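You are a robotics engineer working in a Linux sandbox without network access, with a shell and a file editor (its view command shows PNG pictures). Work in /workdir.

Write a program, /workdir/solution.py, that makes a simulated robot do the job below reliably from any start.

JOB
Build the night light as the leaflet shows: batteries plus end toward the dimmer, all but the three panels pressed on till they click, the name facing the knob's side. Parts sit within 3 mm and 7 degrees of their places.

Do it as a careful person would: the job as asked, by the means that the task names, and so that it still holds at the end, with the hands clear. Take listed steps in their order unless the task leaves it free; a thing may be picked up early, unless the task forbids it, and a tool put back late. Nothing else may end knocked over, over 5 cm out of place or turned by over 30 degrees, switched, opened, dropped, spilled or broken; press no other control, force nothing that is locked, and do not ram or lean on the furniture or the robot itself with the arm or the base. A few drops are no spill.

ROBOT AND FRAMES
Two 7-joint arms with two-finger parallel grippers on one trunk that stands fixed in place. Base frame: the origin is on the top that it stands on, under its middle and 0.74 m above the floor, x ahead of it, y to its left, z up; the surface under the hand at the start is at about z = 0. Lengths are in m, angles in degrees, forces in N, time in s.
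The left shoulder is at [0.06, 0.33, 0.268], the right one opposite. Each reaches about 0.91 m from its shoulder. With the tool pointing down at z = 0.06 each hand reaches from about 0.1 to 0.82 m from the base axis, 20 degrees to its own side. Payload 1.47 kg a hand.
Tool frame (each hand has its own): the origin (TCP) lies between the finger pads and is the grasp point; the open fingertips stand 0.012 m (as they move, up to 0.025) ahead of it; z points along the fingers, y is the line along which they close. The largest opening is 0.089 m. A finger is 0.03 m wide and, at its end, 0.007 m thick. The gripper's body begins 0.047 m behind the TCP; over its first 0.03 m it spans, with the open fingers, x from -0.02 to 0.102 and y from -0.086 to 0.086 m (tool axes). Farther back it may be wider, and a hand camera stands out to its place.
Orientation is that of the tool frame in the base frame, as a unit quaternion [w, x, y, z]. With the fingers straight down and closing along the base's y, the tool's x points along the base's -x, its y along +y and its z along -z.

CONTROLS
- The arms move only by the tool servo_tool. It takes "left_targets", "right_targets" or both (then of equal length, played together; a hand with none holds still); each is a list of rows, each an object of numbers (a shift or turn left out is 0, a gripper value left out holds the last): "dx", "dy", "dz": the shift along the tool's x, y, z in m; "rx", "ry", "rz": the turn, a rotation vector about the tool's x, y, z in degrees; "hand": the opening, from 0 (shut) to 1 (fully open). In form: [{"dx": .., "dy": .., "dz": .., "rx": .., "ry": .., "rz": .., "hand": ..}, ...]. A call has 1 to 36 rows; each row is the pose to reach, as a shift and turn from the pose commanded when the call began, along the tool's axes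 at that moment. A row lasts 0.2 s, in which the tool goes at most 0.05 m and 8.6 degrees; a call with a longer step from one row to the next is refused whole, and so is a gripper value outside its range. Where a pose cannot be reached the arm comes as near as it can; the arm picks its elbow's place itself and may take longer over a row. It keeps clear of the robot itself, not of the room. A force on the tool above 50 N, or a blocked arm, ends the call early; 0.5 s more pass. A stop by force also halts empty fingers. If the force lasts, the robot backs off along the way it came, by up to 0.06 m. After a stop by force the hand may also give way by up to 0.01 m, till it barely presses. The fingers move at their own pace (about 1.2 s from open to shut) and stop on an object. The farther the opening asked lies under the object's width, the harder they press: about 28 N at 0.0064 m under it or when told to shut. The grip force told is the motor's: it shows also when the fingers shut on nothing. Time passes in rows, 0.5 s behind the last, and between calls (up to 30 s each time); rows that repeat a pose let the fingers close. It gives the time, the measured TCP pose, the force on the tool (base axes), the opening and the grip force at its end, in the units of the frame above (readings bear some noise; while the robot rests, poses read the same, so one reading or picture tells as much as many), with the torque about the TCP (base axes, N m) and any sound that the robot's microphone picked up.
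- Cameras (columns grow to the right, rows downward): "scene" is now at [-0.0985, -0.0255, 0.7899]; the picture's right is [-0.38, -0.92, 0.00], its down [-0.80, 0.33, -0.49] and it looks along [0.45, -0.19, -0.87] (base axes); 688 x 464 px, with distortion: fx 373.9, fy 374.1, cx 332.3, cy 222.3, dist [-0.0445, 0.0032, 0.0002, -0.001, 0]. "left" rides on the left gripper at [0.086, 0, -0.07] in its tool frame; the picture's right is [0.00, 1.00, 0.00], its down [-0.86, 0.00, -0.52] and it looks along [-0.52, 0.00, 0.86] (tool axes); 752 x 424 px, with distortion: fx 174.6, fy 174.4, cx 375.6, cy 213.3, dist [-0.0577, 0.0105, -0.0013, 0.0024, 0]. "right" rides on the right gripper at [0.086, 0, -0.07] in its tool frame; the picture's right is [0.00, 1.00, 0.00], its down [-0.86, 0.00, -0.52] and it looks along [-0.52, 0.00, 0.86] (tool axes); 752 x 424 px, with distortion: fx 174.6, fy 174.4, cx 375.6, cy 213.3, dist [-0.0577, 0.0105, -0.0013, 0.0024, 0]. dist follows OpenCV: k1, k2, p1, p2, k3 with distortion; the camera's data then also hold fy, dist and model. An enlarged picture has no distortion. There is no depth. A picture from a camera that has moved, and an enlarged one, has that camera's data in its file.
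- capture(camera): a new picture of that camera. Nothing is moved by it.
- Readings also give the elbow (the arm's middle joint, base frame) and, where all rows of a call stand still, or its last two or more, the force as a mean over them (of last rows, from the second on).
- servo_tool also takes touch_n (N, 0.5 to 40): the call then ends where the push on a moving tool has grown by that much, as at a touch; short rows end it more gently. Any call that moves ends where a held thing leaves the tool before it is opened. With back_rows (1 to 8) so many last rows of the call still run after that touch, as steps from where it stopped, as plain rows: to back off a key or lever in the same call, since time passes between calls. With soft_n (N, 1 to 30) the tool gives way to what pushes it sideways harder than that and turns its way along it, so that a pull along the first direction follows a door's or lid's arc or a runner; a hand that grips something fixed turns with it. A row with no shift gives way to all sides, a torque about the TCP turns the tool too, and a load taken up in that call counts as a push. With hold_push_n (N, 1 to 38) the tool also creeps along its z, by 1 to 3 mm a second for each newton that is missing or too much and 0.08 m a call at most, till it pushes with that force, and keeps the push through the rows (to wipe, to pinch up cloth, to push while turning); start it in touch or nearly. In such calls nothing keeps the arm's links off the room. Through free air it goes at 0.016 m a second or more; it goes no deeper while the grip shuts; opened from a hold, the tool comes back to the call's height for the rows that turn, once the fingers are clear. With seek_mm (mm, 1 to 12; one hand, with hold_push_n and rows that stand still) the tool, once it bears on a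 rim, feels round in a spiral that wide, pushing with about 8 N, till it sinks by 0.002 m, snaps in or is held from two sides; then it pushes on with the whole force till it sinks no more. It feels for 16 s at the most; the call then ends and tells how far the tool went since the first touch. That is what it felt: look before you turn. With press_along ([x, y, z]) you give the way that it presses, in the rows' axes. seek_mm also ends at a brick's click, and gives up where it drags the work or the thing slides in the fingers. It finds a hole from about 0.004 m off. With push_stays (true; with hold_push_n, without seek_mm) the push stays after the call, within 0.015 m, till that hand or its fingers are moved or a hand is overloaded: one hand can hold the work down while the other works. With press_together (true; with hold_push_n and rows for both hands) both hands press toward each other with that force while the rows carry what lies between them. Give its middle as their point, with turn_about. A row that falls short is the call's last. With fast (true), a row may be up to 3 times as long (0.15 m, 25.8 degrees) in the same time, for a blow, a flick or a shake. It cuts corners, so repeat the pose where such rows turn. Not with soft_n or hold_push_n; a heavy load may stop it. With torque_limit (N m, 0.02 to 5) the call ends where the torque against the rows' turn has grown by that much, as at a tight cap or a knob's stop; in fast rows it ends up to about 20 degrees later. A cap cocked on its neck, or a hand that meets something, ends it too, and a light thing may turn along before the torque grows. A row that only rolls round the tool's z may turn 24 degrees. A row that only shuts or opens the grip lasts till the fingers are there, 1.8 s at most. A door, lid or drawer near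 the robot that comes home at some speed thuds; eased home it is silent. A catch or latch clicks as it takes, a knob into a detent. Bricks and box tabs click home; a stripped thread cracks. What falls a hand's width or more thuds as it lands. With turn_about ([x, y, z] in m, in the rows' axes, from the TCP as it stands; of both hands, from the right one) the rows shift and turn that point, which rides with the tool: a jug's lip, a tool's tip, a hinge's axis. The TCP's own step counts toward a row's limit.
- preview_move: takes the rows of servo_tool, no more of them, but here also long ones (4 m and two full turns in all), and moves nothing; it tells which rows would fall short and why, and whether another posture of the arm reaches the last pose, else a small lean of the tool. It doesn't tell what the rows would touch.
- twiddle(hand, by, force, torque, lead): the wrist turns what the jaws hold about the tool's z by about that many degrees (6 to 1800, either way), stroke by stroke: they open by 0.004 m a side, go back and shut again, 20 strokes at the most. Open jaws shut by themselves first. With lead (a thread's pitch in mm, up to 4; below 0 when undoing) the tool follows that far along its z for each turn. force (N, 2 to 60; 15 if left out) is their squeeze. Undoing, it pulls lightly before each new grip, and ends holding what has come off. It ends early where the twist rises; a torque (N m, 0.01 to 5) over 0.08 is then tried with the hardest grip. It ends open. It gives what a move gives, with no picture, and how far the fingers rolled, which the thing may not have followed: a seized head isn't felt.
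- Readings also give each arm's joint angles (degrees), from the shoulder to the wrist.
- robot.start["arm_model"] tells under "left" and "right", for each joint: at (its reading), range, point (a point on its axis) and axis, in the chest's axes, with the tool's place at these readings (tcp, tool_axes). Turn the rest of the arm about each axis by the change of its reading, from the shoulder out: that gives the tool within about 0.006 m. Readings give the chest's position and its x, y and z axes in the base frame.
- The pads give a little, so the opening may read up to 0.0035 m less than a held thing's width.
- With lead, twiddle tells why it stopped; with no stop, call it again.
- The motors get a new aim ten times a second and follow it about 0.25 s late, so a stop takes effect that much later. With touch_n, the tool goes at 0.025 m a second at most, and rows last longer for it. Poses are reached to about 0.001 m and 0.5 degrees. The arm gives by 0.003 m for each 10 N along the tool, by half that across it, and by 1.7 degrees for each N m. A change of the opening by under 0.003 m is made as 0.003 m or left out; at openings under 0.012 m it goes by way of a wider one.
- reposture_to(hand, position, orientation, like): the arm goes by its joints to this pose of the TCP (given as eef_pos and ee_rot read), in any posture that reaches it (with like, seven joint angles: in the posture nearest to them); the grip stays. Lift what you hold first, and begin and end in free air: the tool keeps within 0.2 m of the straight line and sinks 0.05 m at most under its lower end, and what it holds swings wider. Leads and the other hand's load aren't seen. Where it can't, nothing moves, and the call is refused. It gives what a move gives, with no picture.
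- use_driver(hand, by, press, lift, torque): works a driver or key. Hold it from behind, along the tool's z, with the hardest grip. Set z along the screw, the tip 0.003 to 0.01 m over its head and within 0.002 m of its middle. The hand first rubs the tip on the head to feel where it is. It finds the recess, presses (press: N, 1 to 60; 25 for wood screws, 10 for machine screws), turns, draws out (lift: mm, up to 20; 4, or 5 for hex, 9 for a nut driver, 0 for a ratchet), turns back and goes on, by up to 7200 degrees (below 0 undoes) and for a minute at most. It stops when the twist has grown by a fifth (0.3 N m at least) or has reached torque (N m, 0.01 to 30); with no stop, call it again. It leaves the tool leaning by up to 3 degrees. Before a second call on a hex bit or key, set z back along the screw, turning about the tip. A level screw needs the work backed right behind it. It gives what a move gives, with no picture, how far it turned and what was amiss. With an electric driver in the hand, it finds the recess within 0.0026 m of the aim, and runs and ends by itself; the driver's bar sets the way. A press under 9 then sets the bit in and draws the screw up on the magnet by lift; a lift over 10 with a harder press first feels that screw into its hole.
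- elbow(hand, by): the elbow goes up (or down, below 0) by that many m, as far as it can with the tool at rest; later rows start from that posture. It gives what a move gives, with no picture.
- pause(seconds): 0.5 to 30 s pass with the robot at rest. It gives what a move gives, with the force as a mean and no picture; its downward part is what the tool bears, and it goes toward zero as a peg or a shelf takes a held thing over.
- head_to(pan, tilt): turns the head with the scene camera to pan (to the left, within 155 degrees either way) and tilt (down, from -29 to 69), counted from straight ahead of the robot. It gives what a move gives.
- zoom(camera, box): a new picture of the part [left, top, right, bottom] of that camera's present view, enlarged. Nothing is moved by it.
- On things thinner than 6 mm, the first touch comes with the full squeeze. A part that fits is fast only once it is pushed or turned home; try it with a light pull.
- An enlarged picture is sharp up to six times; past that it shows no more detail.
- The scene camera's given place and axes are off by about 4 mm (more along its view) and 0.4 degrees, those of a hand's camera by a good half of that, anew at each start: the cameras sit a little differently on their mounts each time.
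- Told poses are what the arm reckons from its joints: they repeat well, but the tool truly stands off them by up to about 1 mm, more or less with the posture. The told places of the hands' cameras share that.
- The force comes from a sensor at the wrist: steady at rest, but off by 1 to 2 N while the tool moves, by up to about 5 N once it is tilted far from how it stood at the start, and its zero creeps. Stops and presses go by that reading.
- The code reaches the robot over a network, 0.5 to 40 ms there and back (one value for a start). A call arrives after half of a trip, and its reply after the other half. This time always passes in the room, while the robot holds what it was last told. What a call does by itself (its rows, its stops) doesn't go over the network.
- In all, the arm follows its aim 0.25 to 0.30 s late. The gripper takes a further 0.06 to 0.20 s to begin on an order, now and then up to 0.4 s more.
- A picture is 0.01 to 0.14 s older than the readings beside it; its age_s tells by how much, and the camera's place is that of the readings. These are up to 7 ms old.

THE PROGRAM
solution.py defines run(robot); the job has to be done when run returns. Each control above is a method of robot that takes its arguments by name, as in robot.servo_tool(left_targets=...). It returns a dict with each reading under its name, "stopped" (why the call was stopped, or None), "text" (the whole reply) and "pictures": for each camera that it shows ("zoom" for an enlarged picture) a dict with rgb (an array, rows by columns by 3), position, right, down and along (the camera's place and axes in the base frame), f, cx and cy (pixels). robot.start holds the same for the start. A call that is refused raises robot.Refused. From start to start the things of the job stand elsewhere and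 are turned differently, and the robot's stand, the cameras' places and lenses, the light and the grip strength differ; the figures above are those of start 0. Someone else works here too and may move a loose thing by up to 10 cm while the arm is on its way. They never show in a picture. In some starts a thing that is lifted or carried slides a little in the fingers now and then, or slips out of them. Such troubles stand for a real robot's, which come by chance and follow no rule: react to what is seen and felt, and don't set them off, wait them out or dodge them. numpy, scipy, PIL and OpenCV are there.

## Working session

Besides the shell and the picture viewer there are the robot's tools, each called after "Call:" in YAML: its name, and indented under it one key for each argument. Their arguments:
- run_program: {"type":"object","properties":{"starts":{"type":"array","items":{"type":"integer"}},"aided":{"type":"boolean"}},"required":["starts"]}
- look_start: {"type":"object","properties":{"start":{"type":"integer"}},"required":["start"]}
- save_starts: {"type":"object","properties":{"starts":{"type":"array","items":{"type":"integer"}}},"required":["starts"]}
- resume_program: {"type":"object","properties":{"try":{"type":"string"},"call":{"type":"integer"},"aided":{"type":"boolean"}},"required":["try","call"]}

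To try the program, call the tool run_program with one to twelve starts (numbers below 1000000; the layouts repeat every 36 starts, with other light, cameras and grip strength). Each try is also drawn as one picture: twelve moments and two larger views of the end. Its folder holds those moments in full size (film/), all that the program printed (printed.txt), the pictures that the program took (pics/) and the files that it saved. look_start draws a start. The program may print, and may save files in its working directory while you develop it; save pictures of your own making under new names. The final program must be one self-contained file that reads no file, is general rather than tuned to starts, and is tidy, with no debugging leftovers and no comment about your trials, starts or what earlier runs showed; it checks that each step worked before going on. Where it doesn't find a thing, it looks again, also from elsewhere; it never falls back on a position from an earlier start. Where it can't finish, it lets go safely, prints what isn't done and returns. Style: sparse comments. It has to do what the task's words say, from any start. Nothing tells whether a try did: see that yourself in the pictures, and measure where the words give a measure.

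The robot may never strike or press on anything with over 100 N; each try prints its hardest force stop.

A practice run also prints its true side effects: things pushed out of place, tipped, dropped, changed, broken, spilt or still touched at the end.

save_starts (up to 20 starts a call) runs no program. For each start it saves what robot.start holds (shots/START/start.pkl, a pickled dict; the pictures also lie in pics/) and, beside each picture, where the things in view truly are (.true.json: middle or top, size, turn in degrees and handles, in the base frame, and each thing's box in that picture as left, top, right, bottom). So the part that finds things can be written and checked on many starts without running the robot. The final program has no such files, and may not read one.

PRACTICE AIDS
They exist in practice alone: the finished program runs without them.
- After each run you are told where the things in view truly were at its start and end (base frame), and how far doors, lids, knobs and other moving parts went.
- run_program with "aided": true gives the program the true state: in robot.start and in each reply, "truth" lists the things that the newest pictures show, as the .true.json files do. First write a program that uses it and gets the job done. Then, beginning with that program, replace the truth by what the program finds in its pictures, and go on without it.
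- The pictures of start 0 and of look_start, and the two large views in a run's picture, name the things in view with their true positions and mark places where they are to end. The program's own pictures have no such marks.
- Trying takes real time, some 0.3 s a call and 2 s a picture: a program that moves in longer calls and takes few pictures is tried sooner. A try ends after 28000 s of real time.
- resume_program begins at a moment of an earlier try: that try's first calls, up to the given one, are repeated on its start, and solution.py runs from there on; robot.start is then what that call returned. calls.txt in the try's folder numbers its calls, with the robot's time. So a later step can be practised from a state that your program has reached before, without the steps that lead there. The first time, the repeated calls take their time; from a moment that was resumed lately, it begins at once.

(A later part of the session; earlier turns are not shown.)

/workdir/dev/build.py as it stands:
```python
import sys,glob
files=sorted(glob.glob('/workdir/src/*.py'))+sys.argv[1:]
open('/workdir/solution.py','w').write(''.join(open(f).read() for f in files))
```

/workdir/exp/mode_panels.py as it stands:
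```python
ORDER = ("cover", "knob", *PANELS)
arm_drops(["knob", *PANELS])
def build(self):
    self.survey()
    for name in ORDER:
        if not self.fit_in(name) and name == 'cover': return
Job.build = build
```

```bash
cd /workdir && cat src/i_plans.py src/j_finder.py
```

```text
# ---------------------------------------------------------------- choosing grasps

# In mm: width between the pads, openings to come and to let go with, height of the fingertips on the part,
# how far over its seat it first meets the night light, and how far at most it rests if it went in right.
Handling = namedtuple("Handling", "width entry release tips meets rests")
HANDLING = {
    **dict.fromkeys(CELLS, Handling(14, 26, 20, 4, 9.5, 8)), "strip": Handling(14, 28, 19, 7.7, 5.5, 3.4),
    "cover": Handling(58, 76, 70, 18, 5, 2.9), "knob": Handling(21, 36, 29, 4, 7, 5.3),
    "star": Handling(4, 20, 14, 51, 12, 7), "name": Handling(4, 20, 14, 78, 12, 7), "moon": Handling(4, 20, 14, 52, 12, 7),
}
# In mm: how high up a fallen panel can be taken by its edges, and its width there.
EDGE_HOLDS = {"star": ((44, 28), (6, 18)), "moon": ((59, 45.7), (6, 26)), "name": ((78, 71.4), (55, 71.4), (6, 50))}
# The pose is the tool's in the part's frame. Only a final grasp will do for bringing the part into its seat.
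Grasp = namedtuple("Grasp", "cost pose width entry release final")
Put = namedtuple("Put", "merit column twin")
Plan = namedtuple("Plan", "merit grasp column")


def top_grasps(name):
    part = HANDLING[name]
    offsets = {"strip": (0, 25, -25, 50, -50), "cover": (0, 30, -30, 60, -60)}.get(name, (0,))
    tilts = (0, 15, -15, 30, -30, 45, -45, 55, -55)[:1 if name in CELLS else 9 if name in PANELS else 5]
    rolls = (0, 12, -12, 24, -24) if name in CELLS else (0,)
    yaws = range(0, 360, 30) if name == "knob" else (0, 180)
    for offset, yaw, tilt, roll in itertools.product(offsets, yaws, tilts, rolls):
        tips = part.tips + (13 * np.sin(np.radians(abs(tilt))) if name in ("strip", "knob") else 9 * (abs(tilt) > 30))
        axis = 7 if name in CELLS else tips
        pivot = pointing_down((offset * MM, 0, axis * MM), yaw) @ frame(rotation=turn("y", tilt) @ turn("x", roll))
        cost = (abs(offset) / 15 + abs(tilt) / (2 if name == "strip" else 5) + abs(roll) / 4) * MM
        tool = pivot @ frame((0, 0, (axis - tips) * MM - tip_lead(part.width * MM)))
        # A camera that comes close over the cover would see nothing of the base.
        blind = name == "cover" and np.all(np.abs(apply(tool, (0.086, 0, -0.07))) < (0.13, 1, 0.07))
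        yield Grasp(cost, tool, *np.multiply(part[:3], MM), not blind)


def corner_holds(name):
    """Where the corner of a finger may go: a frame whose x is gripped, the tilt from its z to its y,
    how deep and how high in it, the width there (all in mm), and whether that is a final grasp."""
    if name == "knob":
        for yaw, tilt in itertools.product(range(0, 360, 30), (45, 35, 55, 135, 125)):
            reach = 1 + 29 * np.sin(np.radians(tilt))
            yield flat(0, 0, 0, yaw), tilt, 10.3, reach if tilt < 90 else 17 - reach, 21.3, tilt < 90
    elif name in PANELS:
        for yaw, tilt, (height, width) in itertools.product((0, 180), (45, 35, 55, 70, 90), EDGE_HOLDS[name]):
            yield flat(0, 0, 0, yaw), tilt, 2.2, height, width, height > 12
    elif name in PLAIN:
        middle, half = BULK[name][0]
        for end, side, tilt, height in itertools.product((90, -90), range(0, 360, 90), (45, 35, 55, 90), (20, 50)):
            spin = turn("y", end) @ turn("z", side)
            width, thickness, _ = 2 * half @ np.abs(spin) / MM
            yield middle @ frame(rotation=spin), tilt, min(20, thickness - 1.5) - thickness / 2, height, width, False


def corner_grasps(name):
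    """Slanted grasps, by the fingers' corners, with which a quarter turn stands a lying part up."""
    for (place, tilt, depth, height, width, final), camera_side in itertools.product(corner_holds(name), (1, -1)):
        spin = turn("x", -tilt) @ turn("z", -90 * camera_side) @ DOWN
        corner = (14.3 * MM * (-camera_side if tilt <= 90 else camera_side), 0, tip_lead(width * MM) - 0.9 * MM)
        tool = place @ frame(np.array([0, -depth, height]) * MM, spin) @ frame(np.negative(corner))
        cost = 20 + abs(tilt % 90.1 - 45) / 8 + 4 * (not final) + 2 * (name in PLAIN and height > 20)
        yield Grasp(cost * MM, tool, *np.array([width, width + 12, width + 7]) * MM, final)


@functools.cache
def grasps(name):
    """All ways to hold a part, cheapest first; each also with jaws that open less, for a tight place."""
    wide = [*top_grasps(name), *corner_grasps(name)]
    tight = [grasp._replace(cost=grasp.cost + 5 * MM, entry=grasp.width + 6 * MM,
                            release=min(grasp.release, grasp.width + 6 * MM)) for grasp in wide]
    return sorted(wide + tight, key=lambda grasp: grasp.cost)


def fingertips(opening):
    outside = opening / 2 + 0.007
    return np.array(list(itertools.product((-0.0143, 0.0143), (-outside, outside), [tip_lead(opening) - 0.9 * MM])))


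def twins(name, pose):
    """The poses in which a part looks and works the same."""
    if name in CELLS:
        return [pose @ LYING @ flat(0, 0, 0, roll) @ inv(LYING) for roll in range(-24, 25, 12)]
    return [pose @ flat(0, 0, 0, yaw) for yaw in range(0, 360, {"knob": 30, "strip": 180}.get(name, 360))]


def stage_of(name, pose):
    return int(np.argmax([max(pose[2, :3] @ rest[2, :3] for rest in rests) for rests in RESTS[name]]))


def best_of(options):
    return max(filter(None, options), key=lambda option: option[0], default=None)


class Planner:
    MIDDLE = (0.3, 0.0)

    def __init__(self, room):
        self.room = room

    def column(self, name, pose, hand, grasp, opening):
        """The way down to the part in that pose with that grasp, or None."""
        tool = pose @ grasp.pose
        if tool[2, 2] > -0.55 or abs(tool[2, 1]) > 0.65:
            return None
        holder, seated = holder_of(name, pose), self.room.is_seated(name, pose)
        tips = apply(tool, np.vstack([fingertips(opening), fingertips(grasp.width)]))
        if tips[:, 2].min() < (pose[2, 3] if holder else 0) - 1.5 * MM or seated and not grasp.final:
            return None
        touching = [thing for thing in self.room.built if thing != "knob"] if seated else [holder]
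        with self.room.without(name):
            return self.room.column(hand, tool, self.room.climb(name, pose), opening, (name, inv(grasp.pose)), touching)

    def picks(self, name, pose):
        """A function that gives, and remembers, the column for taking the part with a hand and its nth grasp."""
        return functools.cache(lambda hand, n: self.column(name, pose, hand, grasps(name)[n], grasps(name)[n].entry))

    def to_put(self, name, hand, grasp, pose):
        """The best column for putting the part there with level jaws, and the twin pose that goes with it.
        A panel held by its edges may go in either way round; the name is then turned afterwards."""
        turned = [pose @ flat(0, 0, 0, 180)] if name in PANELS and grasp.width > 0.01 and pose[2, 2] > 0.9 else []
        options = []
        for twin in twins(name, pose) + turned:
            column = abs((twin @ grasp.pose)[2, 1]) < 0.1 and self.column(name, twin, hand, grasp, grasp.release)
            detour = 0.012 * (name == "name" and twin[:3, 1] @ pose[:3, 1] < 0)
            options.append(column and Put(column.merit - detour, column, inv(pose) @ twin))
        return best_of(options)

    def to_carry(self, name, picks, goal, enough=ENOUGH_ROOM - 0.005):
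        best = None
        for n, grasp in enumerate(grasps(name)):
            if best and best.merit > enough - grasp.cost:
                break
            for hand in HANDS:
                pick = picks(hand, n)
                put = pick and (not best or pick.merit - grasp.cost > best.merit) and self.to_put(name, hand, grasp, goal)
                best = best_of([best, put and Plan(min(pick.merit, put.merit) - grasp.cost, grasp, pick)])
        return best

    def room_round(self, name, poses):
        """How far a part in each of those poses is from all else."""
        balls = balls_round(name)
        with self.room.without(name):
            return box_gaps(np.array([apply(pose, balls[:, :3]) for pose in poses]), balls[:, 3], self.room.boxes())

    def free_places(self, name, stage):
        """Free places for a part on the table, the roomiest first."""
        for rest in RESTS[name][stage]:
            spots = np.array([flat(x, y, 0, yaw) for x in np.arange(0.2, 0.46, 0.04)
                              for y in np.arange(-0.42, 0.3, 0.04) for yaw in range(0, 360, 30)])
            gaps = self.room_round(name, spots @ rest)
            merits = np.minimum(gaps, 0.06) - 0.05 * np.linalg.norm(spots[:, :2, 3] - self.MIDDLE, axis=1)
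            yield from (spots[i] @ rest for i in np.argsort(-merits)[:280:7] if gaps[i] > 0.015)

    def stopovers(self, name, start, reaches):
        """The free places that reaches accepts and from which the part can be carried to its seat, or a stage nearer."""
        direct = filter(reaches, self.free_places(name, 0))
        for _ in range(8):
            plans = [(self.to_carry(name, self.picks(name, place), self.room.seat(name)), place) for place in itertools.islice(direct, 6)]
            yield from (place for _, place in sorted(((-plan.merit, place) for plan, place in plans if plan), key=lambda pair: pair[0]))
        for stage in range(1, stage_of(name, start) + 1):
            for place in filter(reaches, self.free_places(name, stage)):
                picks = self.picks(name, place)
                if any(self.to_carry(name, picks, goal, -1) for goal in self.free_places(name, stage - 1)):
                    yield place

    def to_fetch(self, name):
        """A plan to carry the part to its seat, or else to a stopover."""
        start = self.room.poses[name]
        carry = functools.partial(self.to_carry, name, self.picks(name, start))
        stopovers = self.stopovers(name, start, lambda place: carry(place, -1))
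        return carry(self.room.seat(name)) or next(map(carry, stopovers), None)

    def to_shove(self, name):
        """For a part that is hemmed in: the column over it, the tool's pose on it and a step into the open; or None."""
        pose = self.room.poses[name]
        middle, centres = middle_of(name, pose), apply(pose, balls_round(name)[:, :3])
        steps = np.array([turn("z", yaw)[:, 0] for yaw in range(0, 360, 30)]) * (0.024 if name in FALLEN else 0.05)
        merits = sum(self.room_round(name, [frame(share * step) @ pose for step in steps]) for share in (0.3, 1))
        merits -= 0.3 * np.linalg.norm((middle + steps)[:, :2] - self.MIDDLE, axis=1)
        points = [middle, *centres[np.argsort(np.linalg.norm(centres - middle, axis=1))][3:20:4]]
        tops = [point + (1 - first_hit(point + UP, -UP[None], [(SOLIDS[name], pose)])[1].clip(0, 2)) * UP for point in points]
        for step, top, tilt, yaw, hand in itertools.product(steps[np.argsort(-merits)[:3]], tops, (0, 30), range(0, 360, 30), HANDS):
            tool = pointing_down(top, yaw) @ frame(rotation=turn("y", tilt)) @ frame((0, 0, -tip_lead(0)))
            with self.room.without(name):
                start, end = (self.room.column(hand, at, 0.11, 0.0, touching=[None]) for at in (tool, frame(step) @ tool))
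            if start and end:
                return start, tool, step
        return None

    def to_press(self, name):
        """A plan for pressing on the part's top with the shut fingertips."""
        top, seat, best = 2 * BULK[name][0][1][2], self.room.seat(name), None
        for roll in (0, 12, -12, 24, -24):
            cost = abs(roll) / 3 * MM
            if best and best.merit > ENOUGH_ROOM - 0.005 - cost:
                break
            for yaw, hand in itertools.product(range(0, 360, 30 if name in ("knob", "cover") else 180), HANDS):
                edge = pointing_down((0, 0, top), yaw) @ frame(rotation=turn("x", roll))
                tool = edge @ frame((0, -0.006 * np.sign(roll), -tip_lead(0)))
                column = self.room.column(hand, seat @ tool, self.room.climb(name, seat) - top, 0.0, touching=self.room.built)
                best = best_of([best, column and Plan(column.merit - cost, Grasp(cost, tool, 0, 0, 0, True), column)])
        return best


# ---------------------------------------------------------------- keeping track of the things

ALL_ROUND = range(0, 360, 5)
LOOSE = spread((8, 8, 8), (10, 10, 10))


def area_round(pose, reach):
    return pose[0, 3] - reach, pose[0, 3] + reach, pose[1, 3] - reach, pose[1, 3] + reach


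def levelled(pose, z):
    return flat(*pose[:2, 3], z, yaw_of(pose))


def settled(name, pose):
    """The pose without a round part's spin, and put on the table, board or stand if it is nearly there."""
    if name in CELLS:
        along, middle = pose[:3, 0], apply(pose, LYING[:3, 3])
        across = unit(np.cross(UP, along))
        pose = frame(middle, np.c_[along, across, np.cross(along, across)]) @ frame(-LYING[:3, 3])
    elif name == "knob" and lean_of(pose) > 20:
        across = unit(np.cross(UP, pose[:3, 2]))
        pose = frame(pose[:3, 3], np.c_[across, np.cross(pose[:3, 2], across), pose[:3, 2]])
    for rest in itertools.chain(STANDING[name], *RESTS[name]):
        if pose[2, :3] @ rest[2, :3] > np.cos(np.radians(3)) and abs(middle_of(name, pose)[2] - middle_of(name, rest)[2]) < 2.5 * MM:
            return levelled(pose @ inv(rest), 0) @ rest
    return pose


def turned_round(name, pose):
    middle = np.mean([point for _, point, weight in MARKS[name] if weight > 0], 0)
    return pose @ flat(2 * middle[0], 0, 0, 180)


def colours_on(views, pose, points):
    return np.vstack([view.colours_at(apply(pose, np.array(points) * MM)) for view in views])


def shows_print(views, pose):
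    """Whether the side of the name panel that these views see bears the name."""
    blue = colours_on(views, pose @ UPRIGHT, on_face(itertools.product(range(-26, 27), range(24, 56))))[:, 2]
    return len(blue) < 300 or np.percentile(blue, 8) < 0.72 * np.percentile(blue, 75)


def plus_sign(views, pose):
    """How red the reddest spots are where a battery in this pose has its plus signs."""
    points = [(x, y, 7 + z) for x in np.arange(12, 23.1, 0.5) for y, z in circle(0, 0, 7, 25, 10, 160)]
    red, green, blue = colours_on(views, pose, points).T
    redness = np.minimum(red - green, red - 2 * green + blue) / (red + green + blue + 30)
    return np.percentile(redness, 93) if len(redness) > 100 else 0.05


def knob_guesses(views, area, rests):
    """Rough poses of the knob, from dark patches that are about as wide as it."""
    for rest in rests:
        band = apply(rest, 0.004 * UP)
        spots = [(abs(width - 0.022), spot) for kind in ("black", "jet")
                 for width, _, spot in blots(views, kind, area, band[2] + MM) if 0.012 < width < 0.045]
        spots = [spot for _, spot in sorted(spots, key=lambda option: option[0])]
        spots = [spot for i, spot in enumerate(spots) if all(gap_between(spot, known)[0] > 0.004 for known in spots[:i])]
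        for spot, yaw in itertools.product(*((spots[:10], range(0, 360, 30)) if lean_of(rest) > 20 else (spots[:20], [0]))):
< truncated lines 267-282 >
...me(rotation=turn(*spin)) @ inv(middle) for spin in [("x", 0), ("x", 180), *turns]]
    fits = [fit_pose(views, [body.moved(np.eye(4), edges=False), *details], guess, spread((3, 1, 1), (3, 0.5, 0.5)),
                     (6, 4, 2, 1.2), others) for guess in alike]
    log('   right way', [(f.count, f.total) for f in fits], level=2)
    merits = [fit.count - (0.55 if name == "cover" else 0.3) * fit.total for fit in fits]
    return alike[np.argmax(merits)] if name == "cover" or max(merits) > 0 else None


class Finder:
    """Notes in the room where things are. Those in missing have to be looked for; those in upset may lie any way."""
    GOOD = 0.68

    def __init__(self, eyes):
        self.eyes, self.body, self.room = eyes, eyes.body, eyes.room
        self.missing, self.upset, self.mistakes = set(), set(), []

    def lose(self, name):
        self.missing.add(name)
        if name not in self.room.built:
            self.upset.add(name)

    def doubt(self, name, pose, reach=0.013):
        """How often the thing was looked for there in vain."""
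        return sum(thing == name and gap_between(pose, place)[0] < reach for thing, place in self.mistakes)

    def hide(self, views, names):
        for view, name in itertools.product(views, names):
            view.hide_solids(SOLIDS[name], self.room.poses[name])

    def riders(self, name):
        return self.room.riders(name) if name == self.room.anchor else []

    def around(self, pose, without):
        """The solids and poses of the other things nearby, held or not."""
        poses = dict(self.room.poses)
        poses.update({load[0]: self.body.tool[hand] @ load[1] for hand, load in self.room.load.items() if load})
        return [(SOLIDS[name], at) for name, at in poses.items()
                if name not in without and np.linalg.norm(at[:3, 3] - pose[:3, 3]) < 0.3]

    def fit(self, views, name, guess, freedom, reaches):
        solids = PLAIN[name] if name in PLAIN and (name in self.upset or guess[2, 2] < 0.8) else SOLIDS[name]
        solids = solids + [solid.moved(inv(SEATS[name]) @ SEATS[rider], edges=rider == "strip" and rider in self.room.done)
                           for rider in self.riders(name) for solid in SOLIDS[rider]]
        others = self.around(guess, [name, *self.riders(name)])
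        fit = fit_pose(views, solids, guess, freedom, reaches, others)
        if len(views) == 1 or views[0].rough or fit.score < 0.25:
            return fit
        # Views from several places disagree a little, so each is judged by itself.
        fits = [fit_pose([view], solids, fit.pose, spread((0.4, 0.4, 0.4), (0.2, 0.2, 0.2)), (2.5, 1), others) for view in views]
        return Fit(fit.pose, sum(one.count for one in fits), sum(one.total for one in fits))

    def recognise(self, views, name, starts):
        """The pose near one of starts in which the thing best fits these views, or None."""
        rough, options = views[0].rough, []
        taken = [pose for rest, pose in self.room.poses.items() if rest != name and SOLIDS[rest] is SOLIDS[name]]
        least = self.GOOD - (0.15 if rough else 0.06) * (name in self.upset)
        # A thing's size tells how far off it is, which makes up for a camera that sits too high or too low.
        height = 4 * (BULK[name][0][1][0] > 0.04) if rough else 1.2 * (name != "knob")
        level = spread((6, 6, height + 0.05), (0.1, 0.1, 8))
        for start in starts:
            firm = name in self.room.built or stands(name, start)
            fit = self.fit(views, name, start, level if firm else LOOSE, (8, 5, 3, 1.5, 1))
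            firm &= rough or len(views) == 1 or abs(fit.pose[2, 3] - start[2, 3]) < 4 * MM
            pose = levelled(fit.pose, start[2, 3]) if firm else settled(name, fit.pose)
            if name in CELLS and plus_sign(views, pose) < plus_sign(views, turned_round(name, pose)):
                continue
            sunk = lowest(SOLIDS[name], pose) < (-0.015 if rough else -0.006)
            sunk |= name in CELLS and pose[2, 3] < MM and self.room.lies_over(pose, "board")
            doubt = rough * self.doubt(name, pose)
            if (fit.score > least and fit.count >= 12 and not sunk and doubt < 2
                    and all(gap_between(pose, place)[0] > 0.013 for place in taken)):
                options.append((fit.score * fit.count ** 0.1 + 0.05 * firm - 0.4 * doubt, pose, fit))
        log('   recognise', name, len(starts), sorted({f'{o[2].score:.2f}/{o[2].count}/z{o[1][2, 3] * 1e3:.0f}/t{np.degrees(np.arccos(min(1, o[1][2, 2]))):.0f}' for o in options})[::-1][:5], level=2)
        return self.facing(views, name, best_of(options)[1]) if options else None

    def facing(self, views, name, pose):
        """The pose put the right way round. A panel has its front toward -y; only the name tells its sides apart."""
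        if name in PLAIN and name in self.upset:
            pose = right_way(views, name, pose, self.around(pose, [name]))
            return None if pose is None else settled(name, pose)
        if name not in PANELS:
            return pose
        sights = [unit(apply(inv(pose), view.eye) - 0.04 * UP)[1] for view in views]
        sight = max(sights, key=abs)
        known = name in self.room.poses and name not in self.upset
        agreement = self.room.poses[name][:3, 1] @ pose[:3, 1] if known else 0.0
        if abs(agreement) > 0.8 and (name != "name" or abs(sight) < 0.45):
            right = agreement > 0
        else:
            squarest = [view for view, side in zip(views, sights) if side == sight]
            right = (sight < 0) == (name != "name" or shows_print(squarest, pose))
        return pose if right else pose @ flat(0, 0, 0, 180)

    def find(self, views, name, area, yaws=ALL_ROUND, also=()):
        rests = STANDING[name]
        if name in self.room.built and name in self.room.poses:
            rests, yaws = [frame(SEATS[name][2, 3] * UP)], yaw_of(self.room.poses[name]) + np.arange(-40, 41, 4)
        elif name in self.upset:
            rests, yaws, also = rests + FALLEN[name], ALL_ROUND, [*also, self.room.seat(name)]
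        starts = [start for start in guesses(views, name, area, rests, yaws) if lowest(SOLIDS[name], start) < 0.009
                  or any(self.room.lies_over(start, thing) for thing in ("base", "stand", "board"))]
        if name in CELLS or name == "base" and name not in self.room.poses or name == "cover" and name not in self.room.built:
            starts += [turned_round(name, start) for start in starts]
        return self.recognise(views, name, [*starts, *also])

    def glimpse(self, views, name):
        """The place where a large part's colour shows most, the nearer to where it was the better, or None."""
        last, options = self.room.poses.get(name, flat(0.3, 0)), []
        for view in views:
            view.likeness[colour_of(name)] *= cv2.erode(view.clear, np.ones((13, 13)))
        for width, size, spot in blots(views, colour_of(name), WORK_AREA, 0.01):
            size *= 0.4 ** self.doubt(name, spot, 0.07)
            if size > 0.007 and width < 3 * BULK[name][0][1].max():
                options.append((size / (1 + (gap_between(last, spot)[0] / 0.3) ** 2), spot))
        return best_of(options)[1] if options else None

    def take_stock(self, views):
        """Notes those of the missing things that these views show."""
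        self.hide(views, ["leaflet"])
        for name in [name for name in THINGS if name in self.missing]:
            if name == "knob" and name not in self.upset or name in PLAIN and name in self.upset:
                self.hide(views, set(self.room.poses) - self.missing)
            if name in PANELS and "stand" not in self.room.poses:
                self.upset.add(name)
            if name in self.upset and name not in FALLEN:
                pose = self.glimpse(views, name)
            elif name in PANELS:
                stand = self.room.poses["stand"]
                pose = self.find(views, name, area_round(stand, 0.14), [yaw_of(stand)])
            else:
                pose = self.find(views, name, WORK_AREA)
            if pose is not None:
                self.room.note(name, pose)
                self.missing.remove(name)
                report('stock', self, name)
            elif name in PANELS:
                self.upset.add(name)

    def make_out(self, views, name):
        """Notes how an upset part lies, from views of it from several sides."""
        last = self.room.poses[name]
        self.hide(views, ["leaflet"])
        if name in FALLEN:
            pose = self.find(views, name, area_round(last, 0.14), also=[last])
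        else:
            starts = tumbled(views, name, middle_of(name, last), self.room.random)
            level = [levelled(frame(middle_of(name, start), start[:3, :3]), 0) @ flat(0, aside * MM)
                     for start in starts if name == "strip" and abs(start[2, 0]) < 0.15 for aside in (0, -9, 9)]
            pose = self.recognise(views, name, starts + level[:15])
        if pose is None:
            self.miss(name)
        self.room.poses[name] = pose
        if np.linalg.norm((middle_of(name, pose) - middle_of(name, last))[:2]) < 0.07:
            self.upset.remove(name)
        report('made', self, name)

    def miss(self, name):
        self.mistakes.append((name, self.room.poses[name]))
        self.lose(name)
        raise Trouble(f"the {name} is not where it seemed to be")

    def spot(self, hand, name):
        """Finds the thing under the hand, and returns the view. If it has moved far, notes where to and raises."""
        last = self.room.poses[name]
        if name not in self.room.built and not stands(name, last):
            view = self.eyes.zoom_on(hand, corners_of(name, last, 0.012))
            fit = self.fit([view], name, last, LOOSE / 4, (5, 3, 1.5, 1))
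            if fit.score < 0.5 and fit.total > 12:
                self.upset.add(name)
                raise Trouble(f"the {name} lies differently")
            return view
        for reach, yaws in ((0.025, yaw_of(last) + np.arange(-8, 9, 4)), (0.13, ALL_ROUND)):
            view = self.eyes.zoom_on(hand, corners_of(name, last, np.array([reach, reach, 0.005])))
            pose = self.find([view], name, area_round(last, reach), yaws, [last])
            if pose is not None:
                if name in ("strip", "knob"):
                    pose = min(twins(name, pose), key=lambda twin: gap_between(twin, last)[1])
                self.room.note(name, pose)
                report('spot', self, name)
                shift, spin = gap_between(last, pose)
                if shift > 0.025 or spin > 10 + 10 * (name == "knob"):
                    self.mistakes.append((name, last))
                    raise Trouble(f"the {name} lies differently")
                return view
        return self.miss(name)

    def measure(self, views, name, freedom, reaches=(4, 2.5, 1.5, 0.8)):
        fit = self.fit(views, name, self.room.poses[name], freedom, reaches)
        log('   measure', name, round(fit.score, 2), fit.count, untwist(inv(self.room.poses[name]) @ fit.pose) * [1e3, 1e3, 1e3, 57.3, 57.3, 57.3])
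        if fit.score < self.GOOD - 0.08 or fit.count < 12:
            if name not in self.room.built and not stands(name, self.room.poses[name]):
                self.upset.add(name)
            raise Trouble(f"the {name} is not seen well from near")
        return fit.pose

    def measure_anchor(self, view, mm, degrees):
        """The base's shadow would mislead about its height, so that is taken as known."""
        anchor = self.room.anchor
        pose = self.measure([view], anchor, spread((mm, mm, 0.15 if anchor == "base" else 0.7), (0.2, 0.2, degrees)))
        self.room.note(anchor, levelled(pose, SEATS[anchor][2, 3]))

    def measure_lying(self, views, name):
        """Notes where a loose thing lies from two views, which also tell if it lies at another height."""
        upright = stands(name, self.room.poses[name])
        if name != "knob" or not upright:
            freedom = spread((4, 4, 4), (0.3, 0.3, 3)) if upright else LOOSE / 2
            self.room.note(name, settled(name, self.measure(views, name, freedom, (6, 4, 2, 1))))
        if stands(name, self.room.poses[name]):
            height, spin = (0.1, 0.01) if name == "knob" else (1.5, 3)
            pose = self.measure(views, name, spread((3, 3, height), (0.3, 0.3, spin)), (4, 2, 1))
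            self.room.note(name, levelled(pose, self.room.poses[name][2, 3]))

    def measure_load(self, hand, view=None):
        """Finds how the part lies between the fingers, and whether it has slid."""
        (name, load), tool = self.room.load[hand], self.body.tool[hand]
        view = view or self.eyes.zoom_on(hand, corners_of(name, tool @ load, 0.01))
        solids = [solid.moved(load, solid.kind != KIND["hole"]) for solid in SOLIDS[name]]
        others = self.around(tool, [name])
        # Too little shows of a panel or the knob to tell how they have slid; that is felt instead.
        along = 0.05 if name in GAUGED else 1.5
        fit = fit_pose([view], solids, tool, spread((along, 0.25, 0.15), (0.4, along, 0.4)), (3, 1.5, 0.8), others)
        for drop in () if name in GAUGED else (0, 4, 7, 10):
            slid = fit_pose([view], solids, raised(tool, -drop * MM), spread((0.7, 0.25, 1), (0.4, 3, 0.4)), (5, 3, 1.5, 0.8), others)
            if slid.score > fit.score + 0.12 and slid.count > fit.count:
                fit = slid
        log('   load', name, f'{fit.score:.2f}/{fit.count} {untwist(inv(tool) @ fit.pose) * [1e3, 1e3, 1e3, 57.3, 57.3, 57.3]}')
        if fit.score > 0.5 and fit.count >= 8:
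            self.room.load[hand] = name, inv(tool) @ fit.pose @ load
        report('load', self, name, hand)

    def confirm(self, hand, names):
        """Sees that those parts are in their seats."""
        self.spot(hand, self.room.anchor)
        for name in [name for name in names if name != self.room.anchor]:
            guess = raised(self.room.seat(name), 0.0 if name in PANELS else 0.6 * HANDLING[name].rests * MM)
            view = self.eyes.zoom_on(hand, corners_of(name, guess, 0.008))
            fit = self.fit([view], name, guess, spread((2, 2, 1.5), (2, 2, 2)), (4, 2.5, 1.5, 0.8))
            shift, spin = gap_between(guess, self.facing([view], name, fit.pose) if name == "name" else fit.pose)
            log('   confirm', name, round(fit.score, 2), fit.count, round(shift * 1e3, 1), round(spin, 1))
            hidden = name in self.room.done and fit.total < 40
            if not hidden and (fit.score < 0.5 or shift > (3 if name in PANELS else 5) * MM or spin > 6):
                self.take_back(name)
                raise Trouble(f"the {name} is not in its seat")

    def take_back(self, name):
        for parts in (self.room.built, self.room.done):
            parts[:] = [part for part in parts if part != name]
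        self.upset.add(name)
```

```bash
cd /workdir && export OMP_NUM_THREADS=1 && python3 dev/build.py exp/dbg.py exp/drop.py exp/mode_panels.py && (cd dev && nohup python3 mock2.py knob,cell,moon,star,name,strip,cover 0 36 > /tmp/mock2.out 2>&1 &) ; echo ok
```

```text
ok
```

Call:
run_program:
  starts: [0,5,8,14]
  aided: true

```text
start 0: the program ran to its end; ended at 1335 s after 1000 calls; force stops 0; side effects: none; picture: runs/029_start0/film.png
truly, at the start (base frame, m): night light base middle [0.192, -0.173, 0.026], turned -60.0 degrees; yellow moon panel middle [0.42, -0.412, 0.046], turned -91.0 degrees; blue name panel middle [0.418, -0.507, 0.06], turned -91.0 degrees; pink star panel middle [0.421, -0.337, 0.046], turned -91.0 degrees; battery middle [0.288, 0.016, 0.013], turned -78.0 degrees; battery middle [0.337, 0.027, 0.013], turned -78.0 degrees; white light strip middle [0.418, -0.008, 0.007], turned 75.0 degrees; wooden cover middle [0.266, -0.471, 0.018], turned 26.0 degrees; dimmer knob middle [0.39, -0.129, 0.009], turned 76.0 degrees; panel stand middle [0.419, -0.432, 0.009], turned -91.0 degrees; leaflet middle [0.576, -0.109, 0.133], turned -93.0 degrees; battery board middle [0.311, 0.021, 0.005], turned -78.0 degrees; pillar candle middle [0.65, -0.75, 0.055], turned -83.0 degrees
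truly, at the end (base frame, m): night light base middle [0.192, -0.173, 0.026], turned -60.0 degrees; yellow moon panel middle [0.171, -0.112, 0.073], turned -60.0 degrees; blue name panel middle [0.203, -0.167, 0.087], turned -60.0 degrees; pink star panel middle [0.233, -0.224, 0.073], turned -60.0 degrees; battery middle [0.288, 0.016, 0.013], turned -78.0 degrees; battery middle [0.337, 0.027, 0.013], turned -78.0 degrees; white light strip middle [0.418, -0.008, 0.007], turned 75.0 degrees; wooden cover middle [0.192, -0.173, 0.026], turned -60.0 degrees; dimmer knob middle [0.216, -0.238, 0.053], turned -19.0 degrees
The night light is built.

start 5: the program ran to its end; ended at 977 s after 760 calls; force stops 0; side effects: none; picture: runs/029_start5/film.png
truly, at the start (base frame, m): night light base middle [0.348, 0.013, 0.026], turned 145.0 degrees; yellow moon panel middle [0.389, -0.204, 0.046], turned -90.0 degrees; blue name panel middle [0.389, -0.299, 0.06], turned -90.0 degrees; pink star panel middle [0.39, -0.129, 0.046], turned -90.0 degrees; battery middle [0.112, 0.132, 0.013], turned -84.0 degrees; battery middle [0.161, 0.137, 0.013], turned -84.0 degrees; white light strip middle [0.362, 0.196, 0.007], turned 156.0 degrees; wooden cover middle [0.144, -0.121, 0.018], turned -93.0 degrees; dimmer knob middle [0.137, 0.054, 0.009], turned 80.0 degrees; panel stand middle [0.389, -0.224, 0.009], turned -90.0 degrees; leaflet middle [0.58, -0.024, 0.133], turned -93.0 degrees; battery board middle [0.135, 0.134, 0.005], turned -84.0 degrees
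truly, at the end (base frame, m): night light base middle [0.328, 0.03, 0.026], turned 141.0 degrees; yellow moon panel middle [0.37, -0.021, 0.073], turned -39.0 degrees; blue name panel middle [0.32, 0.019, 0.087], turned 141.0 degrees; pink star panel middle [0.27, 0.06, 0.073], turned 141.0 degrees; battery middle [0.112, 0.132, 0.013], turned -84.0 degrees; battery middle [0.161, 0.137, 0.013], turned -84.0 degrees; white light strip middle [0.362, 0.196, 0.007], turned 156.0 degrees; wooden cover middle [0.328, 0.03, 0.026], turned 141.0 degrees; dimmer knob middle [0.282, 0.081, 0.053], turned 125.0 degrees
The night light is built.

start 8: the program ran to its end; ended at 942 s after 714 calls; force stops 0; side effects: none; picture: runs/029_start8/film.png
truly, at the start (base frame, m): night light base middle [0.369, -0.09, 0.026], turned 11.0 degrees; yellow moon panel middle [0.428, -0.327, 0.046], turned -90.0 degrees; blue name panel middle [0.428, -0.422, 0.06], turned -90.0 degrees; pink star panel middle [0.429, -0.252, 0.046], turned -90.0 degrees; battery middle [0.153, 0.082, 0.013], turned -89.0 degrees; battery middle [0.203, 0.083, 0.013], turned -89.0 degrees; white light strip middle [0.382, 0.062, 0.007], turned 139.0 degrees; wooden cover middle [0.13, -0.143, 0.018], turned -44.0 degrees; dimmer knob middle [0.292, 0.199, 0.009], turned 26.0 degrees; panel stand middle [0.428, -0.347, 0.009], turned -90.0 degrees; leaflet middle [0.626, -0.107, 0.133], turned -95.0 degrees; battery board middle [0.177, 0.082, 0.005], turned -89.0 degrees; pillar candle middle [0.65, -0.65, 0.055], turned -83.0 degrees
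truly, at the end (base frame, m): night light base middle [0.369, -0.09, 0.026], turned 12.0 degrees; yellow moon panel middle [0.303, -0.09, 0.073], turned 11.0 degrees; blue name panel middle [0.367, -0.077, 0.087], turned 11.0 degrees; pink star panel middle [0.429, -0.064, 0.073], turned -168.0 degrees; battery middle [0.153, 0.082, 0.013], turned -89.0 degrees; battery middle [0.203, 0.083, 0.013], turned -89.0 degrees; white light strip middle [0.382, 0.062, 0.007], turned 139.0 degrees; wooden cover middle [0.369, -0.09, 0.026], turned 11.0 degrees; dimmer knob middle [0.438, -0.087, 0.053], turned 176.0 degrees
The night light is built.

start 14: the program ran to its end; ended at 590 s after 446 calls; force stops 0; side effects: none; picture: runs/029_start14/film.png
truly, at the start (base frame, m): night light base middle [0.314, -0.037, 0.026], turned -4.0 degrees; yellow moon panel middle [0.341, -0.204, 0.046], turned -81.0 degrees; blue name panel middle [0.356, -0.298, 0.06], turned -81.0 degrees; pink star panel middle [0.33, -0.13, 0.046], turned -81.0 degrees; battery middle [0.083, 0.165, 0.013], turned -74.0 degrees; battery middle [0.131, 0.179, 0.013], turned -74.0 degrees; white light strip middle [0.226, 0.338, 0.007], turned -72.0 degrees; wooden cover middle [0.079, -0.124, 0.018], turned 14.0 degrees; dimmer knob middle [0.339, 0.154, 0.009], turned -143.0 degrees; leaflet middle [0.539, 0.034, 0.133], turned -93.0 degrees; panel stand middle [0.344, -0.224, 0.009], turned -81.0 degrees; battery board middle [0.106, 0.171, 0.005], turned -74.0 degrees
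truly, at the end (base frame, m): night light base middle [0.314, -0.037, 0.026], turned -4.0 degrees; yellow moon panel middle [0.251, -0.021, 0.073], turned -4.0 degrees; blue name panel middle [0.314, -0.025, 0.087], turned -4.0 degrees; pink star panel middle [0.378, -0.028, 0.073], turned -4.0 degrees; battery middle [0.083, 0.165, 0.013], turned -74.0 degrees; battery middle [0.131, 0.179, 0.013], turned -74.0 degrees; white light strip middle [0.226, 0.338, 0.007], turned -72.0 degrees; wooden cover middle [0.314, -0.037, 0.026], turned -4.0 degrees; dimmer knob middle [0.381, -0.053, 0.053], turned 154.0 degrees
The night light is built.
```

```bash
cd /workdir && cat dev/brief.py | head -30; python3 dev/brief.py 029 | cut -c1-220 | head -150; cat /tmp/mock2.out | tail -20
```

```text
import sys,re,glob
for R in sorted(glob.glob(f'/workdir/runs/{sys.argv[1]}*')):
    out=[]; 
    for l in open(R+'/log.txt'):
        m=re.match(r'\[(\d+)/(\d+)\] +(.*)',l)
        if not m: continue
        c,p,t=m.groups(); t=t.replace(' battery','').replace('the ','')
        if t.startswith('plan'):
            w=t.replace('[',' ').replace(']',' ').split(); out.append(f"|{w[1]}:{w[2][0]}{float(w[3]):.0f}"+(f"t{w[-1]}" if w[-1]!='0' else ''))
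        elif t.startswith('rests'): out.append(t.split()[2])
        elif t.startswith('DROP'): out.append(f"\n  DROP@{p} z{t.replace('[',' ').replace(']',' ').split()[4]}")
        elif t.startswith('PRINT'): out.append(f"<{p}:"+re.sub(r'Trouble: |stopped( in row \d+)? \(\w+ hand\): |; commanded.*|\.$','',t[6:])[:48]+'>') if 'Trouble: left tool' not in t else 0
        elif t.startswith('HEARD') and 'snap' not in t and 'click' not in t: out.append(t[6:])
        elif t.startswith(('posture','REFUSED')): out.append(t[:8])
        elif t.startswith(('shove','drag')): out.append(t[:40])
    print('==',R.split('/')[-1],' '.join(out))
== 029_start0 |cover:r13 -0.3 -0.1 |knob:l14 
  DROP@18 z0.08 |knob:l-10t55 0.9 |knob:r-6t45 <25:right hand met something> |knob:l-11t55 0.1 |knob:r-6t45 2.2 6.4 6.2 6.2 6.3 6.0 6.2 6.1 5.8 6.1 6.1 5.9 <32:knob has not gone in> 0.4 5.4 5.8 5.8 <35:held thing left to
  DROP@81 z0.22 thud |star:l-7t90 -0.3 |star:r-2t45 -0.1 12.0 12.3 11.1 12.1 0.6 |moon:r19 
  DROP@100 z0.22 thud |moon:r-3t45 -0.4 11.6 12.1 -0.2 |name:r18 
  DROP@117 z0.28 thud <120:The night light is built>
== 029_start14 |cover:l17 -0.6 0.2 |knob:l14 
  DROP@17 z0.1 |knob:l14 0.1 0.5 -0.4 |star:l19 
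  DROP@29 z0.17 |star:l19 0.3 0.2 |moon:r19 
  DROP@41 z0.12 |moon:r20 0.5 11.0 11.8 11.6 -0.1 |name:r19 
  DROP@54 z0.14 <57:held thing left tool> <60:The night light is built>
== 029_start5 |cover:l17 1.0 -0.3 |knob:l14 
  DROP@17 z0.07 |knob:l14 0.2 5.7 6.1 6.0 6.5 0.3 -1.1 |star:l20 
  DROP@29 z0.14 |star:l19 -0.0 0.1 |moon:l19 
  DROP@42 z0.22 thud <45:no hand can take moon> <45:no hand can take moon> <60:no hand can take moon> |moon:s0 -0.4 |moon:s0t30 6.9 |moon:l-20t90 0.1 |moon:l-3t45 <88:cover lies differently> -0.4 11.8 11.8 -0.1 |name:r19
  DROP@96 z0.17 |name:r19 -1.8 0.1 <108:The night light is built>
== 029_start8 |cover:l16 0.9 0.1 |knob:l14 
  DROP@23 z0.19 thud |knob:l-10t45 <28:left hand met something> |knob:l-10t45 0.8 0.2 -0.4 |star:r20 
  DROP@41 z0.21 thud |star:s0 0.1 |star:l-14t45 -0.5 12.0 0.4 <57:moon is not where it seemed to be> |moon:r19 
  DROP@69 z0.19 thud <72:moon is not where it seemed to be> |moon:r-14t55 -1.0 12.1 0.1 |name:r20 
  DROP@95 z0.21 |name:r20 0.3 -0.1 <107:The night light is built>
16 moon 0 True at [ 0.23 -0.2 ] free 46 mo:l-7/t70 down0 mo:l-3/t45 aside60/85,0,v1.0 gap 23 8s
17 star 0 True at [ 0.48 -0.21] free 15 st:r-13/t45 aside60/85,0,v0.9 gap 12 1s
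18 name 0 True at [ 0.23 -0.16] free 2 na:l-2/t45 gap 21 1s
19 strip 2 True at [0.26 0.19] free 2 st:r-9/t90 down1 st:l-9/t45 down0 st:l18 gap 22 8s
20 cover 2 True at [ 0.16 -0.47] free 175 co:r-21/t90 down1 co:r-8/t45 down0 co:r19 gap 1 17s
21 knob 2 True at [0.17 0.06] free 121 kn:r-12/t55 aside0/60,0,v1.0 down1 kn:r-7/t45 gap 12 27s
22 first battery 0 True at [ 0.25 -0.02] free 9 fi:l11 gap 21 0s
23 moon 0 True at [ 0.42 -0.23] free 9 mo:r-21/t45 aside0/85,0,v1.0 down0 mo:r-3/t45 aside60/85,0,v1.0 gap -28 5s
24 star 0 True at [ 0.4  -0.21] free 46 st:l-6/t35 aside60/85,0,v0.6 gap 11 3s
25 name 0 True at [ 0.29 -0.02] free 2 na:r-4/t45 gap 12 3s
26 strip 1 True at [0.3  0.32] free 36 st:l-8/t45 down0 st:l19 gap 22 22s
27 cover 1 True at [ 0.24 -0.3 ] free 109 co:l-8/t45 down0 co:l19 gap 16 23s
28 knob 0 True at [ 0.26 -0.07] free 46 kn:l14 gap 11 7s
29 first battery 0 True at [ 0.44 -0.09] free 47 fi:l19 gap 28 0s
30 moon 0 True at [ 0.35 -0.13] free 10 mo:r-4/t45 aside60/85,0,v1.0 gap 19 1s
31 star 0 True at [ 0.33 -0.26] free 1 st:r-16/t55 gap 15 1s
32 name 0 True at [0.46 0.08] free 24 na:l-6/t70 down0 na:r-3/t45 gap 18 11s
33 strip 2 True at [0.27 0.05] free 6 st:r-10/t90 aside60/85,0,v0.9 down1 st:l-8/t45 down0 st:r19 gap 19 18s
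34 cover 2 True at [ 0.23 -0.19] free 55 co:r-7/t45 aside60/60,0,v0.8 down1 co:l-8/t45 down0 co:r19 gap 16 16s
35 knob 1 True at [ 0.19 -0.13] free 64 kn:l-10/t55 gap 10 2s
```

```bash
cd /workdir; python3 dev/brief.py 029_start0 | cut -c200-900; grep -n "PRINT\|STOPPED\|plan\|set down\|made\|close\|HEARD" runs/029_start0/log.txt | sed -n 1,70p | cut -c1-170; grep -c True /tmp/mock2.out; grep -v True /tmp/mock2.out
```

```text
35:held thing left tool> <38:right arm took another posture> |knob:r-25t45 <43:right hand met something> |knob:r-27t55 <45:right hand met something> <61:knob is not found> |knob:r-27t55 REFUSED  REFUSED  REFUSED  0.8 0.2 -0.9 |star:r16 



24:[21/10] plan cover right 13.4 [-30.     0.    39.33] 0
39:[48/15]   close base [ 191.8 -174.     0. ] -60.3 err [ 0.8 -0.7] -0.3 tilt 0
76:[98/16] HEARD snap
79:[101/16] plan knob left 14.3 [ 0.    0.   29.08] 0
86:[120/18] PRINT Trouble: left the tool.
88:[138/21]   made knob [ 399.1 -182.2   15.9] 11.5 err [ 0.1 -0.7 -1.5] 60.5 tilt 180
89:[138/21] plan knob left -10.0 [  8.85 -15.33  -9.91] 55
93:[156/23] set down knob 1 [ 0.28 -0.11  0.01]
103:[174/23] plan knob right -5.8 [-0.   16.91 28.49] 45
106:[192/25] STOPPED servo_tool stopped in row 1 (right hand): the force on the tool changed by as much as  {}
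107:[192/25] PRINT Trouble: the right hand met something.
108:[194/25] plan knob left -11.1 [-0.   17.71 -9.91] 55
112:[213/27] set down knob 1 [ 0.32 -0.11  0.01]
122:[231/27] plan knob right -5.9 [-0.   16.91 28.49] 45
134:[258/32]   close cover [ 190.1 -174.     8. ] -60.2 err [-0.1 -2.2  0. ] -0.2 tilt 0
201:[348/32] PRINT Trouble: the knob has not gone in.
210:[356/35]   close cover [ 190.3 -173.9    8. ] -60.2 err [-0.1 -1.9  0. ] -0.2 tilt 0
240:[394/35] STOPPED servo_tool stopped in row 1 (right hand): the held thing left the tool; the commanded  {'right': array([ 0.23, -0.23,  0.09])}
241:[394/35] PRINT Trouble: stopped in row 1 (right hand): the held thing left the tool; the commanded pose is now the measured one.
243:[408/38]   made knob [ 109.8 -243.4   10.5] -138.1 err [-0.   0.2 -0.5] 0.9 tilt 90
244:[410/38] PRINT Trouble: the right arm took another posture.
246:[422/41]   made knob [ 109.5 -243.4   10.5] -139.5 err [-0.  -0.1 -0.5] -0.5 tilt 90
247:[422/41] plan knob right -24.8 [-0.   16.91 28.49] 45
250:[436/43] STOPPED servo_tool stopped in row 1 (right hand): the force on the tool changed by as much as  {}
251:[436/43] PRINT Trouble: the right hand met something.
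252:[438/43] plan knob right -27.3 [ 0.   17.71 26.91] 55
255:[452/45] STOPPED servo_tool stopped in row 1 (right hand): the force on the tool changed by as much as  {}
256:[452/45] PRINT Trouble: the right hand met something.
269:[524/61] PRINT Trouble: the knob is not found.
273:[555/71]   made knob [ 110.1 -244.4   10.5] -140.8 err [-0.   1.1 -0.5] -1.8 tilt 90
274:[555/71] plan knob right -27.4 [ 0.   17.71 26.91] 55
289:[593/76]   close cover [ 192.5 -172.8    8. ] -61.4 err [0.1 0.5 0. ] -1.4 tilt 0
320:[638/78] HEARD snap
323:[641/78] plan star right 15.7 [ 0.    0.   75.65] 0
333:[664/81] HEARD thud
334:[666/81] PRINT Trouble: left the tool.
336:[681/84]   made star [ 299.6 -286.2    2. ] 151.9 err [0.4 0.7 0. ] 179.9 tilt 90
338:[694/87]   made star [ 299.5 -286.3    2. ] 152.0 err [0.4 0.8 0. ] -180.0 tilt 90
339:[694/87] plan star left -6.9 [  0.   -21.77  29.7 ] 90
345:[715/90] set down star 0 [0.28 0.18 0.  ]
356:[732/90] plan star right -2.4 [  0.   -24.86  50.84] 45
368:[761/95]   close cover [ 190.  -173.9    8. ] -60.3 err [-0.2 -2.2  0. ] -0.3 tilt 0
413:[820/97] plan moon right 19.1 [ 0.    0.   76.65] 0
423:[841/100] HEARD thud
424:[843/100] PRINT Trouble: left the tool.
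426:[859/103]   made moon [ 389.  -272.8    2. ] 5.9 err [-0.2 -0.   0. ] 179.9 tilt 90
428:[872/106]   made moon [ 388.5 -273.     2. ] 5.8 err [-0.7 -0.1  0. ] 179.8 tilt 90
429:[872/106] plan moon right -3.4 [  0.   -23.77  64.75] 45
441:[905/111]   close cover [ 189.9 -174.2    8. ] -60.0 err [-0.  -2.4  0. ] 0.0 tilt 0
480:[954/114] plan name right 18.2 [  0.     0.   102.65] 0
490:[978/117] HEARD thud
491:[980/117] PRINT Trouble: left the tool.
493:[995/120]   made name [ 203.2 -167.5   31.5] -59.5 err [ 0.2 -0.  -0.5] 0.5 tilt 0
494:[1000/120] PRINT The night light is built.
36
```

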